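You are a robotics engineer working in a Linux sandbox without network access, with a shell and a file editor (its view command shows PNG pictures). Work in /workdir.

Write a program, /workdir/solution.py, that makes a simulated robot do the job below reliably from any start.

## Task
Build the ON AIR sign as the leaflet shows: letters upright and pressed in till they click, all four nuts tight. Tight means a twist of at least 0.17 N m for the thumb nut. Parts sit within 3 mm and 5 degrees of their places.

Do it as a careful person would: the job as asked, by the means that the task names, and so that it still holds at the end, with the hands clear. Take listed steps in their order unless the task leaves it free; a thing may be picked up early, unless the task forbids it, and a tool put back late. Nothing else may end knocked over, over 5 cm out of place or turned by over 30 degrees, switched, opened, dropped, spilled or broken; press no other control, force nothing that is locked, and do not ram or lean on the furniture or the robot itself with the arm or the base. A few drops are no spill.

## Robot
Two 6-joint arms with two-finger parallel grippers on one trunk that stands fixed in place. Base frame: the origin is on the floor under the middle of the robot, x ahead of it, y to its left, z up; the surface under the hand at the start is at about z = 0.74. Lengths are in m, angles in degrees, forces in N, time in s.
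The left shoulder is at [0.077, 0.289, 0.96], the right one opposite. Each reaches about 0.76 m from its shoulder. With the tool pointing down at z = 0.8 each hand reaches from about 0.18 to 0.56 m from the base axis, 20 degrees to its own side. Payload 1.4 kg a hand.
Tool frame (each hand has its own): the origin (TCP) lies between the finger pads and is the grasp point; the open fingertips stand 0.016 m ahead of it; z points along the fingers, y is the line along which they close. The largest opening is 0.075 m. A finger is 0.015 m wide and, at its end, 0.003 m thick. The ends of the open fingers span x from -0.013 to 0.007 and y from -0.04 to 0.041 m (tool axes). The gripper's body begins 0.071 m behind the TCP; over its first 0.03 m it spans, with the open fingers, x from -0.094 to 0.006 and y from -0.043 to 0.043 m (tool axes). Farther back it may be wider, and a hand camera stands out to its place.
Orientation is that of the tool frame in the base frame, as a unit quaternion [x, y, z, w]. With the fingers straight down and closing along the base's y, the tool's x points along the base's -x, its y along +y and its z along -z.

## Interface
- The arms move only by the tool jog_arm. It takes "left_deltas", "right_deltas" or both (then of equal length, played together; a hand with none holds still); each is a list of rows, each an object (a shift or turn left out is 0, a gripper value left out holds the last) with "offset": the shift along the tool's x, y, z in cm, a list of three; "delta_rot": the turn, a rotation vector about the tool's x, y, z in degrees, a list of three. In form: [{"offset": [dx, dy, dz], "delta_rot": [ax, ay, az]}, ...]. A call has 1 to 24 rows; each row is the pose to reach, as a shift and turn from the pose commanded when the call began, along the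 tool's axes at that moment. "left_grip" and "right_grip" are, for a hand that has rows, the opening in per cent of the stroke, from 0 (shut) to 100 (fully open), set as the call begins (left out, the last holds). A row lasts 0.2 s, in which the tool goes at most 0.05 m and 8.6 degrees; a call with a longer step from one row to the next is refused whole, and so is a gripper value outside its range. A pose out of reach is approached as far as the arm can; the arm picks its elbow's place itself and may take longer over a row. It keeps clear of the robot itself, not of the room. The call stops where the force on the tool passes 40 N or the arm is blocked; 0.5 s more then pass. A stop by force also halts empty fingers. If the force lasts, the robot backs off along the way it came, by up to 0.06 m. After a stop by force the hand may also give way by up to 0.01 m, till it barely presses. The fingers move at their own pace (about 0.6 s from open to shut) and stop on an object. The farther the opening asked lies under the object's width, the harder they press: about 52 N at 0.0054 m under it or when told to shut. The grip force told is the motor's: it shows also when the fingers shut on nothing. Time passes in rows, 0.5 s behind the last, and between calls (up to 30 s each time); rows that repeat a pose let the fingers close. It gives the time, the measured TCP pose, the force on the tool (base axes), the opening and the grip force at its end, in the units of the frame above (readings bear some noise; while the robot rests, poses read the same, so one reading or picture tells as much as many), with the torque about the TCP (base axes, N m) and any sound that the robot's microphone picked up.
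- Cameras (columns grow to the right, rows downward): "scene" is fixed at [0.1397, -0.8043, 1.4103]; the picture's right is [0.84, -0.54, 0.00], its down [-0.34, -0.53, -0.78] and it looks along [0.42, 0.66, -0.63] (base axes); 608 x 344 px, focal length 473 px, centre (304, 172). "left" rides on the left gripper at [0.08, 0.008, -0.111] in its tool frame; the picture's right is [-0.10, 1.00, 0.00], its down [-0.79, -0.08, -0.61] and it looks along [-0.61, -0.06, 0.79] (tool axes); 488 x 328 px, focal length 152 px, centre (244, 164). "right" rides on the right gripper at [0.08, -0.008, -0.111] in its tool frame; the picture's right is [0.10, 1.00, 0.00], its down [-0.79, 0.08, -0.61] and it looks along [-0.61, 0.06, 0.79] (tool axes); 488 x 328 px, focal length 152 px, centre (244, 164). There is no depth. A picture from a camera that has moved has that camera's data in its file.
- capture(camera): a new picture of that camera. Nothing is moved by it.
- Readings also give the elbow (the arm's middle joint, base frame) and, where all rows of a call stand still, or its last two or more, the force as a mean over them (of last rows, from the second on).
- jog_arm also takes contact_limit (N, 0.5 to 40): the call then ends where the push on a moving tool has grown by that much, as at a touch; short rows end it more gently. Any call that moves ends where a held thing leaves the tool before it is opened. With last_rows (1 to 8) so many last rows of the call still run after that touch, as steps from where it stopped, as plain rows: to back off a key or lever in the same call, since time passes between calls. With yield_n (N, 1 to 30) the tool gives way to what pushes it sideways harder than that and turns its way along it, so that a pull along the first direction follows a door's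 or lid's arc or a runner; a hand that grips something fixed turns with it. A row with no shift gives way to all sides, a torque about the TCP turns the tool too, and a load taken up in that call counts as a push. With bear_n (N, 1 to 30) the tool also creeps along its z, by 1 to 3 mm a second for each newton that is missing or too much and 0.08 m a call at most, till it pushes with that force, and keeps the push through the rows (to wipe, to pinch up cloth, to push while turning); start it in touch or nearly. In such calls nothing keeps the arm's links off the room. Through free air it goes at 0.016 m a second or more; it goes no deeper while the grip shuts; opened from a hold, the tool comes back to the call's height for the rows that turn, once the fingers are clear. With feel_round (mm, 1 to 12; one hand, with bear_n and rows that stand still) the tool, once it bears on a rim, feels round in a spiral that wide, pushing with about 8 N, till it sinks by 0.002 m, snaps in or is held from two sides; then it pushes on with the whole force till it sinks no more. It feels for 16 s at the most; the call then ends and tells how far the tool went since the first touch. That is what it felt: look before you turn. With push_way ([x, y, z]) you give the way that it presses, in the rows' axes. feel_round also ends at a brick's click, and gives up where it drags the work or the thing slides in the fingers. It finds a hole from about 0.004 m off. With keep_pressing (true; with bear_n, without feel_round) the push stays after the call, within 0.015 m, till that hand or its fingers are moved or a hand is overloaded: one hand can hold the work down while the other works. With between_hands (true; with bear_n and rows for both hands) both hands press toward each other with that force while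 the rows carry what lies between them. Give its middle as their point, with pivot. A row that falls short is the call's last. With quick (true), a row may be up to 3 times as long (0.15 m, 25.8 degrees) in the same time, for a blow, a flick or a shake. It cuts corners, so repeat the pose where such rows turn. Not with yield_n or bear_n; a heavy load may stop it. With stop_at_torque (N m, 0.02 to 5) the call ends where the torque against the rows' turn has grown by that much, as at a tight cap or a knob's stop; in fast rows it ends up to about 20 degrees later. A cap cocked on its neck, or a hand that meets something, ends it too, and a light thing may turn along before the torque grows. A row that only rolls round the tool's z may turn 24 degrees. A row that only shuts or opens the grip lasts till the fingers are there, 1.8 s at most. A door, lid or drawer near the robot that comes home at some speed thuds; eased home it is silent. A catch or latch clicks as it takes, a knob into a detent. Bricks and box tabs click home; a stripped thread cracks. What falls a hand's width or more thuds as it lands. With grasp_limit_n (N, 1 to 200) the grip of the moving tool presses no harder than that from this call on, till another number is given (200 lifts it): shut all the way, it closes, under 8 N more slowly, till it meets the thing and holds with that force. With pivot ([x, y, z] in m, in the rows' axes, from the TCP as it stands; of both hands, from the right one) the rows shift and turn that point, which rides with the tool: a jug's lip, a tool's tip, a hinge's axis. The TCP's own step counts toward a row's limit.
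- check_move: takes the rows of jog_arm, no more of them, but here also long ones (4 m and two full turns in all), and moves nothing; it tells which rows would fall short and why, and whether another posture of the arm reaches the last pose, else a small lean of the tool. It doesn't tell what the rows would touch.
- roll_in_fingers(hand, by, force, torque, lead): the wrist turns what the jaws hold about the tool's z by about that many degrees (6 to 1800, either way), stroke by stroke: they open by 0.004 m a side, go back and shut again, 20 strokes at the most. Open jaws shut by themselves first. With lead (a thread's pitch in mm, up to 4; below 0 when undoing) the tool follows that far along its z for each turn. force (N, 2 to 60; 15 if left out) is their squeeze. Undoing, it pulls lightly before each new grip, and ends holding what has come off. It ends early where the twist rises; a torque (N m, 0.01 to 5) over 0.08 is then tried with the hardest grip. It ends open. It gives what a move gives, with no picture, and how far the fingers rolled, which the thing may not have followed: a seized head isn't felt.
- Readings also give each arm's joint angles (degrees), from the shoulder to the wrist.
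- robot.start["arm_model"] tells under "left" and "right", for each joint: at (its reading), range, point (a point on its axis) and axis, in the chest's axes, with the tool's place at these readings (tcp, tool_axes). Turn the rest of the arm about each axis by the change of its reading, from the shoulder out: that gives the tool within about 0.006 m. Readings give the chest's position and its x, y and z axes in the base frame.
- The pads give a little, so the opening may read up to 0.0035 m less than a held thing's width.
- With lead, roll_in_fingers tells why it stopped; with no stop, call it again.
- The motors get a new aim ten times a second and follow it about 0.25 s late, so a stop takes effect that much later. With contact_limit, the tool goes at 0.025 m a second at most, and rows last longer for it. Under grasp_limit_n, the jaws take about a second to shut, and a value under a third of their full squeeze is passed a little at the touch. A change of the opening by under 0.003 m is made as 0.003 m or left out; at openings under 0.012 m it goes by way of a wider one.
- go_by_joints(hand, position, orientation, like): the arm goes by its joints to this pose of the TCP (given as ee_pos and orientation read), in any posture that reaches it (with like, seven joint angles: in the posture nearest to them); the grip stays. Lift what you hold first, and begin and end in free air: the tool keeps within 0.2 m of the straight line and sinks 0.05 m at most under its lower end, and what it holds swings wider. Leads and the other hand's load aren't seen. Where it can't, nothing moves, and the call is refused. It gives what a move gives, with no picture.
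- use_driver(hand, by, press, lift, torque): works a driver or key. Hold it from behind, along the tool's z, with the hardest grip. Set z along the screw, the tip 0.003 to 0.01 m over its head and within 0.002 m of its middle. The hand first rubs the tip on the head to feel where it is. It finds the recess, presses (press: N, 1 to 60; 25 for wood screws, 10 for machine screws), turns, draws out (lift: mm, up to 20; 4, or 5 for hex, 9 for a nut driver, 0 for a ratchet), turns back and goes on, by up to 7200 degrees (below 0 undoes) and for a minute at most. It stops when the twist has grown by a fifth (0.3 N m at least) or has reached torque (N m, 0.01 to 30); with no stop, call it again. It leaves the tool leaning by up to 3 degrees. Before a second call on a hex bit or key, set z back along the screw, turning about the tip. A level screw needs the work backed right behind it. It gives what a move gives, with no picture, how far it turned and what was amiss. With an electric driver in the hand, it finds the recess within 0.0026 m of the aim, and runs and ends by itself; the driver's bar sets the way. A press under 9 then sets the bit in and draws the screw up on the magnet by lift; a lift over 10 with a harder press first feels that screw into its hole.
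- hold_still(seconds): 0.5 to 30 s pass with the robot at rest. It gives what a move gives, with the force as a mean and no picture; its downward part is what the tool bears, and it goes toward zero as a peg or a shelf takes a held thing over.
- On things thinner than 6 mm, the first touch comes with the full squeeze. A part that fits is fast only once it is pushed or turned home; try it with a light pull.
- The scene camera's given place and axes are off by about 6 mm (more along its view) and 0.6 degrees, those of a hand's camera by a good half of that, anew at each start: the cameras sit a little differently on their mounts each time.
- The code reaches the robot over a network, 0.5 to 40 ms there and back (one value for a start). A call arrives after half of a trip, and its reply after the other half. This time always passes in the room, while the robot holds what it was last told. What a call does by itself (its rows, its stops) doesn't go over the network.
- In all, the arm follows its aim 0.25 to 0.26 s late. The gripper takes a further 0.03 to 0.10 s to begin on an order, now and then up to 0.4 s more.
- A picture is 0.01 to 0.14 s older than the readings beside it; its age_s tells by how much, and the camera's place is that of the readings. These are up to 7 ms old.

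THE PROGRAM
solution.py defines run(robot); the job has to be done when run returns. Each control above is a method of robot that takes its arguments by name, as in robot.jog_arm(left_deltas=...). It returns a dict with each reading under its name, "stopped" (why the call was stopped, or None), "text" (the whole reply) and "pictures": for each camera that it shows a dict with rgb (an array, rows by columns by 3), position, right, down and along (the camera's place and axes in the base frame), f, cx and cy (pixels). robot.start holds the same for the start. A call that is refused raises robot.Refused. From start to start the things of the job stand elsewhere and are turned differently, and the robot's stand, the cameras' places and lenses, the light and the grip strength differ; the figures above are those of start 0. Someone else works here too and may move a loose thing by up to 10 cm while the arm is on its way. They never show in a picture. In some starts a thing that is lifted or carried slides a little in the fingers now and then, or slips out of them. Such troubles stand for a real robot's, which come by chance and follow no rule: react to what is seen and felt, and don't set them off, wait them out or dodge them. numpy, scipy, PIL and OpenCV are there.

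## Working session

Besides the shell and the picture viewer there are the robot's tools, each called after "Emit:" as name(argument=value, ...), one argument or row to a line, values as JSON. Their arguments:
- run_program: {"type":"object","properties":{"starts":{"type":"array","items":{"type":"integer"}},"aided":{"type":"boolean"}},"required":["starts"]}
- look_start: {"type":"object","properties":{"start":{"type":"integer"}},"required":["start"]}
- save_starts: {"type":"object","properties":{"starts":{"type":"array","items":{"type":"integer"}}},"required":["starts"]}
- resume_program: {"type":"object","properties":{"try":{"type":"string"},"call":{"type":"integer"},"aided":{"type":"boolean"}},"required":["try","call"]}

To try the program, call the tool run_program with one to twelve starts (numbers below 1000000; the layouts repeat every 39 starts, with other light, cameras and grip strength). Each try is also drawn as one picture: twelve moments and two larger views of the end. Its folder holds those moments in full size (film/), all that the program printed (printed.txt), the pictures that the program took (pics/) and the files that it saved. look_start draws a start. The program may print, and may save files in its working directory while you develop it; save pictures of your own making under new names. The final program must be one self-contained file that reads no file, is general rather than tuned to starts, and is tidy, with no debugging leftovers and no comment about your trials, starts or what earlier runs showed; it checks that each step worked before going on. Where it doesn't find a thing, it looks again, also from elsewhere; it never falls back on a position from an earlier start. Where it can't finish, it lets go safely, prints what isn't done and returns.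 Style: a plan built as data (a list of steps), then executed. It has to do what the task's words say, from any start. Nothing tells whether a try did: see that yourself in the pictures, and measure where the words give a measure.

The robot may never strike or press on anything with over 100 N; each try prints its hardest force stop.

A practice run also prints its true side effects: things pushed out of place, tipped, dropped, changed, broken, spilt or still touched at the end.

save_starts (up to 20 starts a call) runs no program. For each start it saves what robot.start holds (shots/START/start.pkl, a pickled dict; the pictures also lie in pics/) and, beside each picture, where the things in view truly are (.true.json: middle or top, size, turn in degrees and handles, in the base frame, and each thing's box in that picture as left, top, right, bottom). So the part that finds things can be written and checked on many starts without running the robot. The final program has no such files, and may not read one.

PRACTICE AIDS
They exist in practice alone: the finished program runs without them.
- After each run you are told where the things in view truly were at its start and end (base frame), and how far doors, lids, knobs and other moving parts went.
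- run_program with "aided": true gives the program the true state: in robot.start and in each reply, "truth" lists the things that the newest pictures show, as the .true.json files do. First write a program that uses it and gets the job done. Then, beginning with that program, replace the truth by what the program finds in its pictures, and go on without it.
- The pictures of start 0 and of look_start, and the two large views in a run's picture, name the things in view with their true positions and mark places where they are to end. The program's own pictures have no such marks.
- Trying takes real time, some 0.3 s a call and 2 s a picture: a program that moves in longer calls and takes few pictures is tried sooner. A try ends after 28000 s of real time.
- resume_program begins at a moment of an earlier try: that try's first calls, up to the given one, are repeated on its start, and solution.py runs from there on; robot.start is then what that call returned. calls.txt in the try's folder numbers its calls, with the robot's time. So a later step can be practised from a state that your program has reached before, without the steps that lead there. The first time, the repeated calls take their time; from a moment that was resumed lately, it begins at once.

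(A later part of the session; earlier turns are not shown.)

Emit:
run_program(
  starts=[31,32,33,36,37,38],
  aided=true,
)

```text
start 31: the program ran to its end; ended at 947 s after 520 calls; force stops 0; side effects: ns spacer3 on the floor; picture: runs/068_start31/film.png
truly, at the start (base frame, m): sign case middle [0.35, -0.062, 0.768], turned -87.0 degrees; spacer sleeve middle [0.209, -0.034, 0.75], turned 165.0 degrees; spacer sleeve middle [0.235, -0.103, 0.75], turned -77.0 degrees; spacer sleeve middle [0.513, -0.281, 0.75], turned -4.0 degrees; spacer sleeve middle [0.2, -0.21, 0.75], turned -163.0 degrees; clear cover middle [0.497, -0.041, 0.802], turned -107.0 degrees; red letter tile middle [0.317, 0.339, 0.749], turned -175.0 degrees; orange letter tile middle [0.247, 0.22, 0.749], turned 159.0 degrees; yellow letter tile middle [0.554, 0.212, 0.749], turned 140.0 degrees; green letter tile middle [0.445, 0.244, 0.749], turned 176.0 degrees; blue letter tile middle [0.469, 0.387, 0.749], turned -79.0 degrees; thumb nut middle [0.319, -0.458, 0.747], turned -47.0 degrees; thumb nut middle [0.301, -0.36, 0.747], turned 136.0 degrees; thumb nut middle [0.611, -0.423, 0.747], turned 22.0 degrees; thumb nut middle [0.185, -0.387, 0.747], turned 121.0 degrees; cover stand middle [0.497, -0.041, 0.752], turned -107.0 degrees
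truly, at the end (base frame, m): sign case middle [0.328, -0.189, 0.768], turned 41.0 degrees; spacer sleeve middle [0.209, -0.034, 0.75], turned 165.0 degrees; spacer sleeve middle [0.23, -0.121, 0.748], turned 49.0 degrees; spacer sleeve middle [0.513, -0.281, 0.75], turned -4.0 degrees; clear cover middle [0.378, 0.014, 0.766], turned -110.0 degrees; red letter tile middle [0.24, -0.265, 0.766], turned -139.0 degrees; orange letter tile middle [0.279, -0.23, 0.766], turned -139.0 degrees; yellow letter tile middle [0.337, -0.181, 0.766], turned 41.0 degrees; green letter tile middle [0.376, -0.147, 0.766], turned -139.0 degrees; blue letter tile middle [0.415, -0.113, 0.766], turned 41.0 degrees; thumb nut middle [0.319, -0.458, 0.747], turned -47.0 degrees; thumb nut middle [0.301, -0.36, 0.747], turned 136.0 degrees; thumb nut middle [0.611, -0.423, 0.747], turned 22.0 degrees; thumb nut middle [0.185, -0.387, 0.747], turned 121.0 degrees; cover stand middle [0.266, -0.03, 0.773], turned -133.0 degrees
Setback (put a sleeve on stud 1): dropped
Setback (put a sleeve on stud 1): the sleeve is not in the fingers
Setback (put a sleeve on stud 1): the fallen sleeve cannot be taken
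Setback (put a sleeve on stud 1): the fallen sleeve is not where it was
Setback (put a sleeve on stud 1): the sleeve is not in the fingers
Setback (put a sleeve on stud 1): the arm was stopped on its way
Setback (put a sleeve on stud 1): the fallen sleeve cannot be taken
Setback (put a sleeve on stud 1): a finger came down on something beside the sleeve
Not done: put a sleeve on stud 1; put a sleeve on stud 2; put a sleeve on stud 3; put a sleeve on stud 4; lay the cover over the studs; tighten a nut on stud 1; tighten a nut on stud 2; tighten a nut on stud 3; tighten a nut on stud 4

start 32: the program ran to its end; ended at 1922 s after 1094 calls; force stops 0; side effects: none; picture: runs/068_start32/film.png
truly, at the start (base frame, m): sign case middle [0.35, -0.12, 0.768], turned -93.0 degrees; spacer sleeve middle [0.255, -0.173, 0.75], turned -95.0 degrees; spacer sleeve middle [0.396, -0.37, 0.75], turned 130.0 degrees; spacer sleeve middle [0.566, -0.27, 0.75], turned -74.0 degrees; spacer sleeve middle [0.194, -0.376, 0.75], turned -47.0 degrees; clear cover middle [0.486, -0.203, 0.802], turned -89.0 degrees; red letter tile middle [0.473, 0.107, 0.749], turned -2.0 degrees; orange letter tile middle [0.566, -0.074, 0.749], turned -159.0 degrees; yellow letter tile middle [0.288, 0.182, 0.749], turned 157.0 degrees; green letter tile middle [0.382, 0.273, 0.749], turned -161.0 degrees; blue letter tile middle [0.226, 0.001, 0.749], turned 174.0 degrees; thumb nut middle [0.192, -0.242, 0.747], turned 66.0 degrees; thumb nut middle [0.242, -0.087, 0.747], turned 5.0 degrees; thumb nut middle [0.358, -0.412, 0.747], turned -85.0 degrees; thumb nut middle [0.308, -0.389, 0.747], turned 103.0 degrees; cover stand middle [0.486, -0.203, 0.752],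 turned -89.0 degrees
truly, at the end (base frame, m): sign case middle [0.35, -0.12, 0.768], turned -93.0 degrees; spacer sleeve middle [0.393, 0.041, 0.771], turned -41.0 degrees; spacer sleeve middle [0.322, 0.044, 0.771], turned -29.0 degrees; spacer sleeve middle [0.379, -0.282, 0.771], turned -42.0 degrees; spacer sleeve middle [0.307, -0.28, 0.771], turned 138.0 degrees; clear cover middle [0.35, -0.119, 0.783], turned -92.0 degrees; red letter tile middle [0.355, -0.004, 0.766], turned -92.0 degrees; orange letter tile middle [0.353, -0.056, 0.766], turned -92.0 degrees; yellow letter tile middle [0.349, -0.131, 0.766], turned -93.0 degrees; green letter tile middle [0.347, -0.183, 0.766], turned 88.0 degrees; blue letter tile middle [0.345, -0.235, 0.766], turned -93.0 degrees; thumb nut middle [0.192, -0.242, 0.747], turned 66.0 degrees; thumb nut middle [0.393, 0.041, 0.799], turned -10.0 degrees; thumb nut middle [0.321, 0.044, 0.799], turned -11.0 degrees; thumb nut middle [0.412, -0.261, 0.747], turned -72.0 degrees; cover stand middle [0.484, -0.204, 0.752], turned -89.0 degrees
Setback (put a sleeve on stud 1): dropped
Setback (put a sleeve on stud 2): dropped
Setback (put a sleeve on stud 2): the arm was stopped on its way
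Setback (put a sleeve on stud 3): dropped
Setback (put a sleeve on stud 4): dropped
Setback (put a sleeve on stud 4): the fallen sleeve cannot be taken
Setback (tighten a nut on stud 1): dropped
Setback (tighten a nut on stud 2): dropped
Setback (tighten a nut on stud 3): dropped
Setback (tighten a nut on stud 3): no nut can be reached
Setback (tighten a nut on stud 3): no nut can be reached
Setback (tighten a nut on stud 3): no nut can be reached
Setback (tighten a nut on stud 3): no nut can be reached
Setback (tighten a nut on stud 3): no nut can be reached
Setback (tighten a nut on stud 3): no nut can be reached
Setback (tighten a nut on stud 3): no nut can be reached
Not done: tighten a nut on stud 3; tighten a nut on stud 4

start 33: the program ran to its end; ended at 2276 s after 1390 calls; force stops 1, the hardest at 40 N; side effects: none; picture: runs/068_start33/film.png
truly, at the start (base frame, m): sign case middle [0.483, 0.013, 0.768], turned -98.0 degrees; spacer sleeve middle [0.641, -0.257, 0.75], turned 41.0 degrees; spacer sleeve middle [0.649, -0.204, 0.75], turned -130.0 degrees; spacer sleeve middle [0.326, -0.131, 0.75], turned -142.0 degrees; spacer sleeve middle [0.563, -0.226, 0.75], turned -167.0 degrees; clear cover middle [0.629, 0.035, 0.802], turned -88.0 degrees; red letter tile middle [0.476, 0.494, 0.749], turned -87.0 degrees; orange letter tile middle [0.634, 0.344, 0.749], turned 121.0 degrees; yellow letter tile middle [0.372, 0.316, 0.749], turned 98.0 degrees; green letter tile middle [0.607, 0.422, 0.749], turned 101.0 degrees; blue letter tile middle [0.542, 0.263, 0.749], turned 103.0 degrees; thumb nut middle [0.325, -0.306, 0.747], turned 155.0 degrees; thumb nut middle [0.534, -0.464, 0.747], turned 67.0 degrees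; thumb nut middle [0.507, -0.24, 0.747], turned -23.0 degrees; thumb nut middle [0.406, -0.414, 0.747], turned 50.0 degrees
truly, at the end (base frame, m): sign case middle [0.483, 0.013, 0.768], turned -98.0 degrees; spacer sleeve middle [0.424, -0.142, 0.771], turned 1.0 degrees; spacer sleeve middle [0.495, -0.152, 0.771], turned -127.0 degrees; spacer sleeve middle [0.541, 0.169, 0.771], turned -122.0 degrees; spacer sleeve middle [0.471, 0.179, 0.771], turned -29.0 degrees; clear cover middle [0.483, 0.014, 0.783], turned -98.0 degrees; red letter tile middle [0.499, 0.128, 0.766], turned -98.0 degrees; orange letter tile middle [0.492, 0.077, 0.766], turned 82.0 degrees; yellow letter tile middle [0.481, 0.001, 0.766], turned -98.0 degrees; green letter tile middle [0.474, -0.05, 0.766], turned 82.0 degrees; blue letter tile middle [0.467, -0.102, 0.766], turned -99.0 degrees; thumb nut middle [0.47, 0.179, 0.799], turned -114.0 degrees; thumb nut middle [0.425, -0.142, 0.799], turned -166.0 degrees; thumb nut middle [0.541, 0.168, 0.799], turned -94.0 degrees; thumb nut middle [0.496, -0.152, 0.799], turned 85.0 degrees
Setback (put a sleeve on stud 1): dropped
Setback (put a sleeve on stud 2): dropped
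Setback (put a sleeve on stud 3): dropped
Setback (put a sleeve on stud 4): dropped
Setback (put a sleeve on stud 4): no sleeve is to be seen
Setback (tighten a nut on stud 1): dropped
Setback (tighten a nut on stud 2): dropped
Setback (tighten a nut on stud 3): dropped
Setback (tighten a nut on stud 4): dropped
Setback (tighten a nut on stud 4): a finger came down on something beside the nut
Setback (tighten a nut on stud 4): a finger came down on something beside the nut
Setback (tighten a nut on stud 4): the nut does not go onto its place
The sign is built.

start 36: the program ran to its end; ended at 1364 s after 739 calls; force stops 0; side effects: none; picture: runs/068_start36/film.png
truly, at the start (base frame, m): sign case middle [0.355, -0.203, 0.768], turned -98.0 degrees; spacer sleeve middle [0.496, -0.333, 0.75], turned -46.0 degrees; spacer sleeve middle [0.475, -0.45, 0.75], turned 70.0 degrees; spacer sleeve middle [0.272, -0.421, 0.75], turned -114.0 degrees; spacer sleeve middle [0.522, -0.491, 0.75], turned 39.0 degrees; clear cover middle [0.497, -0.109, 0.802], turned -94.0 degrees; red letter tile middle [0.46, 0.29, 0.749], turned -46.0 degrees; orange letter tile middle [0.273, 0.213, 0.749], turned 42.0 degrees; yellow letter tile middle [0.572, 0.111, 0.749], turned 33.0 degrees; green letter tile middle [0.363, 0.134, 0.749], turned 142.0 degrees; blue letter tile middle [0.492, 0.141, 0.749], turned 129.0 degrees; thumb nut middle [0.552, -0.341, 0.747], turned -92.0 degrees; thumb nut middle [0.388, -0.506, 0.747], turned 103.0 degrees; thumb nut middle [0.519, -0.427, 0.747], turned -112.0 degrees; thumb nut middle [0.344, -0.421, 0.747], turned 168.0 degrees; cover stand middle [0.497, -0.109, 0.752], turned -94.0 degrees
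truly, at the end (base frame, m): sign case middle [0.355, -0.203, 0.768], turned -98.0 degrees; spacer sleeve middle [0.463, -0.223, 0.748], turned 45.0 degrees; spacer sleeve middle [0.456, -0.119, 0.748], turned -157.0 degrees; spacer sleeve middle [0.414, -0.047, 0.771], turned -15.0 degrees; spacer sleeve middle [0.343, -0.038, 0.771], turned 45.0 degrees; clear cover middle [0.499, -0.109, 0.802], turned -93.0 degrees; red letter tile middle [0.372, -0.088, 0.766], turned -98.0 degrees; orange letter tile middle [0.364, -0.14, 0.766], turned 82.0 degrees; yellow letter tile middle [0.353, -0.215, 0.766], turned -98.0 degrees; green letter tile middle [0.346, -0.267, 0.766], turned -98.0 degrees; blue letter tile middle [0.339, -0.318, 0.766], turned -98.0 degrees; thumb nut middle [0.552, -0.341, 0.747], turned -92.0 degrees; thumb nut middle [0.388, -0.506, 0.747], turned 103.0 degrees; thumb nut middle [0.519, -0.427, 0.747], turned -112.0 degrees; thumb nut middle [0.344, -0.421, 0.747], turned 168.0 degrees; cover stand middle [0.498, -0.109, 0.752], turned -93.0 degrees
Setback (press in the letter R): the R is not where it was
Setback (put a sleeve on stud 1): dropped
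Setback (put a sleeve on stud 2): dropped
Setback (put a sleeve on stud 3): no sleeve is to be seen
Setback (put a sleeve on stud 3): the fallen sleeve cannot be taken
Setback (put a sleeve on stud 3): the sleeve is not in the fingers
Setback (put a sleeve on stud 3): the fallen sleeve cannot be taken
Setback (put a sleeve on stud 3): the fallen sleeve cannot be taken
Setback (put a sleeve on stud 3): no sleeve is to be seen
Setback (put a sleeve on stud 3): the fallen sleeve cannot be taken
Setback (put a sleeve on stud 3): the fallen sleeve cannot be taken
Not done: put a sleeve on stud 3; put a sleeve on stud 4; lay the cover over the studs; tighten a nut on stud 1; tighten a nut on stud 2; tighten a nut on stud 3; tighten a nut on stud 4

start 37: the program ran to its end; ended at 1732 s after 974 calls; force stops 0; side effects: none; picture: runs/068_start37/film.png
truly, at the start (base frame, m): sign case middle [0.47, -0.072, 0.768], turned -88.0 degrees; spacer sleeve middle [0.278, -0.032, 0.75], turned 29.0 degrees; spacer sleeve middle [0.598, -0.357, 0.75], turned -51.0 degrees; spacer sleeve middle [0.344, -0.444, 0.75], turned 96.0 degrees; spacer sleeve middle [0.559, -0.292, 0.75], turned 156.0 degrees; clear cover middle [0.599, -0.126, 0.802], turned -89.0 degrees; red letter tile middle [0.307, 0.115, 0.749], turned 165.0 degrees; orange letter tile middle [0.382, 0.32, 0.749], turned 74.0 degrees; yellow letter tile middle [0.534, 0.152, 0.749], turned 102.0 degrees; green letter tile middle [0.367, -0.105, 0.749], turned -87.0 degrees; blue letter tile middle [0.341, 0.037, 0.749], turned -118.0 degrees; thumb nut middle [0.34, -0.206, 0.747], turned -6.0 degrees; thumb nut middle [0.635, -0.413, 0.747], turned 17.0 degrees; thumb nut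 middle [0.497, -0.404, 0.747], turned -179.0 degrees; thumb nut middle [0.48, -0.532, 0.747], turned -80.0 degrees; cover stand middle [0.599, -0.126, 0.752], turned -89.0 degrees
truly, at the end (base frame, m): sign case middle [0.561, -0.014, 0.771], turned -131.0 degrees; spacer sleeve middle [0.694, 0.085, 0.774], turned -141.0 degrees; spacer sleeve middle [0.639, 0.133, 0.775], turned -84.0 degrees; spacer sleeve middle [0.483, -0.161, 0.771], turned 132.0 degrees; spacer sleeve middle [0.428, -0.114, 0.773], turned -179.0 degrees; clear cover middle [0.639, 0.166, 0.802], turned -8.0 degrees; red letter tile middle [0.636, 0.074, 0.769], turned 49.0 degrees; orange letter tile middle [0.602, 0.035, 0.768], turned -131.0 degrees; yellow letter tile middle [0.553, -0.023, 0.768], turned -131.0 degrees; green letter tile middle [0.519, -0.063, 0.767], turned -131.0 degrees; blue letter tile middle [0.485, -0.102, 0.767], turned -131.0 degrees; thumb nut middle [0.333, -0.208, 0.747], turned 23.0 degrees; thumb nut middle [0.635, -0.413, 0.747], turned 17.0 degrees; thumb nut middle [0.497, -0.404, 0.747], turned -179.0 degrees; thumb nut middle [0.48, -0.532, 0.747], turned -80.0 degrees
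Setback (put a sleeve on stud 1): dropped
Setback (put a sleeve on stud 1): a finger came down on something beside the sleeve
Setback (put a sleeve on stud 1): a finger came down on something beside the sleeve
Setback (put a sleeve on stud 1): a finger came down on something beside the sleeve
Setback (put a sleeve on stud 2): dropped
Setback (put a sleeve on stud 2): the sleeve is not where it was
Setback (put a sleeve on stud 3): dropped
Setback (put a sleeve on stud 3): the sleeve is not in the fingers
Setback (put a sleeve on stud 3): the sleeve is not in the fingers
Setback (put a sleeve on stud 3): the sleeve is not in the fingers
Setback (put a sleeve on stud 3): the arm was stopped on its way
Setback (put a sleeve on stud 3): the sleeve is not in the fingers
Setback (put a sleeve on stud 3): the arm was stopped on its way
Setback (put a sleeve on stud 4): dropped
Setback (lay the cover over the studs): no clear way
Setback (lay the cover over the studs): no clear way
Setback (lay the cover over the studs): no clear way
Setback (lay the cover over the studs): no clear way
Setback (lay the cover over the studs): no clear way
Setback (lay the cover over the studs): no clear way
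Setback (lay the cover over the studs): no clear way
Setback (lay the cover over the studs): no clear way
Not done: lay the cover over the studs; tighten a nut on stud 1; tighten a nut on stud 2; tighten a nut on stud 3; tighten a nut on stud 4

start 38: the program ran to its end; ended at 2279 s after 1361 calls; force stops 0; side effects: none; picture: runs/068_start38/film.png
truly, at the start (base frame, m): sign case middle [0.455, -0.1, 0.768], turned -90.0 degrees; spacer sleeve middle [0.293, -0.053, 0.75], turned -39.0 degrees; spacer sleeve middle [0.279, -0.33, 0.75], turned -157.0 degrees; spacer sleeve middle [0.497, -0.422, 0.75], turned -10.0 degrees; spacer sleeve middle [0.453, -0.527, 0.75], turned 94.0 degrees; clear cover middle [0.609, -0.097, 0.802], turned -97.0 degrees; red letter tile middle [0.418, 0.171, 0.749], turned -131.0 degrees; orange letter tile middle [0.659, 0.21, 0.749], turned -151.0 degrees; yellow letter tile middle [0.332, 0.183, 0.749], turned -117.0 degrees; green letter tile middle [0.501, 0.264, 0.749], turned -8.0 degrees; blue letter tile middle [0.313, -0.149, 0.749], turned -163.0 degrees; thumb nut middle [0.398, -0.39, 0.747], turned -34.0 degrees; thumb nut middle [0.337, -0.24, 0.747], turned 84.0 degrees; thumb nut middle [0.345, -0.328, 0.747], turned 57.0 degrees; thumb nut middle [0.5, -0.466, 0.747], turned 15.0 degrees; cover stand middle [0.609, -0.097, 0.752], turned -97.0 degrees
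truly, at the end (base frame, m): sign case middle [0.455, -0.1, 0.768], turned -90.0 degrees; spacer sleeve middle [0.49, 0.061, 0.771], turned 102.0 degrees; spacer sleeve middle [0.49, -0.262, 0.771], turned -48.0 degrees; spacer sleeve middle [0.418, 0.062, 0.771], turned 139.0 degrees; spacer sleeve middle [0.419, -0.262, 0.771], turned 89.0 degrees; clear cover middle [0.456, -0.099, 0.783], turned -90.0 degrees; red letter tile middle [0.455, 0.016, 0.766], turned -90.0 degrees; orange letter tile middle [0.455, -0.036, 0.766], turned 90.0 degrees; yellow letter tile middle [0.455, -0.112, 0.766], turned -90.0 degrees; green letter tile middle [0.455, -0.164, 0.766], turned -90.0 degrees; blue letter tile middle [0.455, -0.216, 0.766], turned -89.0 degrees; thumb nut middle [0.419, -0.262, 0.799], turned -22.0 degrees; thumb nut middle [0.419, 0.062, 0.799], turned -112.0 degrees; thumb nut middle [0.491, 0.062, 0.799], turned 37.0 degrees; thumb nut middle [0.491, -0.262, 0.799], turned 24.0 degrees
Setback (put a sleeve on stud 1): dropped
Setback (put a sleeve on stud 2): dropped
Setback (put a sleeve on stud 3): dropped
Setback (put a sleeve on stud 4): dropped
Setback (tighten a nut on stud 1): dropped
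Setback (tighten a nut on stud 1): the arm was stopped on its way
Setback (tighten a nut on stud 2): dropped
Setback (tighten a nut on stud 2): the nut is not where it was
Setback (tighten a nut on stud 3): dropped
Setback (tighten a nut on stud 4): no nut can be reached
Setback (tighten a nut on stud 4): the arm was stopped on its way
Setback (tighten a nut on stud 4): no nut can be reached
Setback (tighten a nut on stud 4): dropped
Setback (tighten a nut on stud 4): the arm was stopped on its way
The sign is built.
```

```bash
cd /workdir && ls && wc -l src/*.py
```

```text
D.pkl
FE.pkl
R.pkl
S.pkl
__pycache__
a1.py
build.py
c0.py
c1.py
c2.py
c3.py
c4.py
c5.py
c6.py
c7.py
c8.py
c9.py
cal_054_start21.pkl
cal_059_start11.pkl
cal_059_start14.pkl
cal_059_start15.pkl
cal_059_start2.pkl
cal_059_start5.pkl
cal_059_start7.pkl
cal_059_start8.pkl
cal_059_start9.pkl
cl.sh
core.py
dbg.py
dev.py
ds.py
e1.py
e10.py
e11.py
e12.py
e2.py
e3.py
e4.py
e5.py
e6.py
e7.py
e8.py
e9.py
ed.py
f1.py
g0.py
g1.py
g2.py
g3.py
g4.py
g5.py
g6.py
hl.sh
k0.py
kin.py
lay.py
lg.sh
mkshots.py
mont.py
n1.py
n2.py
pic.py
pics
pk.py
pk2.py
q1.py
q2.py
q3.py
q4.py
r1.py
r2.py
r3.py
r4.py
r5.py
rp.py
runs
s0.py
shots
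sim.py
sl.sh
solution.py
src
src_052
src_054
src_059
src_062
src_065
st.sh
start0
t1.py
t2.py
t3.py
t4.py
t5.py
t6.py
tab.py
v
w1.py
w2.py
w3.py
w4.py
w5.py
x1.py
x2.py
x3.py
x4.py
x5.py
x6.py
x7.py
x8.py
x9.py
xc.py
xl.py
xr.py
xs.py
y1.py
z1.py
z10.py
z11.py
z12.py
z13.py
z14.py
z15.py
z16.py
z17.py
z18.py
z19.py
z2.py
z20.py
z21.py
z22.py
z23.py
z24.py
z25.py
z26.py
z27.py
z28.py
z29.py
z3.py
z30.py
z31.py
z32.py
z33.py
z34.py
z35.py
z36.py
z37.py
z38.py
z39.py
z4.py
z40.py
z41.py
z42.py
z43.py
z44.py
z45.py
z46.py
z47.py
z48.py
z49.py
z5.py
z50.py
z51.py
z52.py
z53.py
z6.py
z7.py
z8.py
z9.py
   283 src/a_geometry.py
   526 src/b_vision.py
   127 src/b_vision2.py
   317 src/c_arm.py
   220 src/d_bench.py
   159 src/e_route.py
   583 src/f_hands.py
   222 src/g_cover.py
    55 src/h_steps.py
    80 src/i_nuts.py
    43 src/z_plan.py
  2615 total
```

```bash
cd /workdir && cat hl.sh sl.sh x3.py xr.py; ls -d runs/* 2>/dev/null | tail -20; ls -d */ | head -50
```

```text
#!/bin/bash
# hl.sh run [width]: high-level log
R=runs/$1; [ -d $R ] || R=$(ls -d runs/$1* | tail -1)
grep -v "^  #\|^ALIGHT\|^STROKE\|^LOOK\|^CHECKP\|^TOUCH\|^RELAY\|^TURNING" $R/log.txt | sed 's/np.float64//g; s/array(//g; s/carry_out //g; s/([0-9.]*s)//; s/\([0-9]\{3\}\)\.[0-9]*/\1/g' | tr -s ' ' | grep -v "^SINK ((-0.005\|^SEE_STRAY_RING \[\]" | cut -c1-${2:-170}
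#!/bin/bash
# sl.sh run from to : log between two calls
R=runs/$1; [ -d $R ] || R=$(ls -d runs/$1* | tail -1)
awk -v a=$2 -v b=$3 '/^  #/{n=substr($1,2)+0} n>=a&&n<=b' $R/log.txt | sed "s/{'grasp_limit_n': \([0-9]*\), '[a-z]*_grip': \([0-9]*\)[^}]*}/G\1,\2/; s/ jog_//; s/; the commanded.*//; s/carry_out //g; s/ T [-0-9.]*//; s/([0-9.]*s)//" | tr -s ' ' | awk '/capture/{printf "(pic %s) ",$3;next}{print}' | cut -c1-${4:-200}
_lower=Hands.lower;DROPPED=set()
def _drop(h,arm,seat,lip):
    rng=np.random.default_rng(h.robot.n)
    if arm.load.kind in KINDS and h.step not in DROPPED:
        DROPPED.add(h.step)
        if not h.other(arm).load: h.rest(h.other(arm))
        goal=h.hover(arm,h.bench.case@shift(z=lip)@seat@inverse(arm.load.pose),.018);path=route(arm,goal,lambda j:h.gaps_now(arm,j))
        if path is not None:
            P=place_of(forward(arm.side,np.vstack([arm.joints,path]))[0]);s=np.cumsum(norm(np.diff(P,axis=0)));u=rng.uniform(.15,.9)*s[-1];k=int(np.searchsorted(s,u))
            J=np.vstack([arm.joints,path]);f=(u-(s[k-1] if k else 0))/(s[k]-(s[k-1] if k else 0));mid=J[k]+f*(J[k+1]-J[k]);nxt=J[k]+min(1,f+.03/(s[k]-(s[k-1] if k else 0)))*(J[k+1]-J[k])
            arm.follow(list(path[:k])+[mid]);say('DROP',arm.load.kind,1000*place_of(arm.tool));arm.send([nxt+arm.lead],opening=arm.load.width+.012,rest=3)
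            raise Setback('dropped')
    return _lower(h,arm,seat,lip)
Hands.lower=_drop
def tighten_nut(hands,nut,free_turn): pass
KINDS=list(RINGS)
T0=time.time();_co=carry_out
def carry_out(hands,step):
    i=PLAN.index(step);say('=====STEP',i,step.title,'cpu %.0f'%time.process_time(),'real %.0f'%(time.time()-T0),'sim',max(a.reply['time_s'] for a in hands.arms));hands.step=i;save(hands,f's{i}')
    try: return _co(hands,step)
    except Exception: say(traceback.format_exc());raise
_sbi=Setback.__init__
def _sb(self,*a): _sbi(self,*a);say('SETBACK',*a,'<',' '.join(f.name for f in traceback.extract_stack()[-6:-1]))
Setback.__init__=_sb
_rec=Hands.recover
def _recover(h): save(h,f'r{h.robot.n}');_rec(h);say('RECOVERED',[(p.kind,np.round(1000*place_of(p.pose)[:2]).astype(int).tolist(),p.sightings) for p in h.bench.loose])
Hands.recover=_recover
_ts=turn_stroke
def turn_stroke(arm,tools,twists,by_feel):
    n=len(twists);r=_ts(arm,tools,twists,by_feel);say('STROKE',len(tools),r,twists[n:],'miss',1000*arm.miss(tools[r]));return r
_run=run
_H=Hands.__init__
def _init(h,robot): _H(h,robot);robot.hands=h
Hands.__init__=_init
def run(robot): _run(Spy(robot))
def go_on(robot,path,step=None,fix=None,until=99,recover=False):
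    robot=Spy(robot);h=restore(robot,'/workdir/runs/'+path+'.pkl')
    h.bench.__dict__.setdefault('decoys',[]);h.bench.__dict__.setdefault('missing',set());h.bench.__dict__.setdefault('surveyed',True)
    if fix: fix(h)
    if recover: h.recover()
    for s in PLAN[h.step if step is None else step:until]:
        if not carry_out(h,s): print('FAILED',s.title);break
    h.withdraw()
runs/063_start30
runs/063_start6
runs/064_start12
runs/064_start18
runs/064_start19
runs/064_start2
runs/064_start21
runs/064_start24
runs/064_start5
runs/064_start7
runs/065_start23
runs/065_start26
runs/066_start16
runs/067_start3
runs/068_start31
runs/068_start32
runs/068_start33
runs/068_start36
runs/068_start37
runs/068_start38
__pycache__/
pics/
runs/
shots/
src/
src_052/
src_054/
src_059/
src_062/
src_065/
start0/
v/
```

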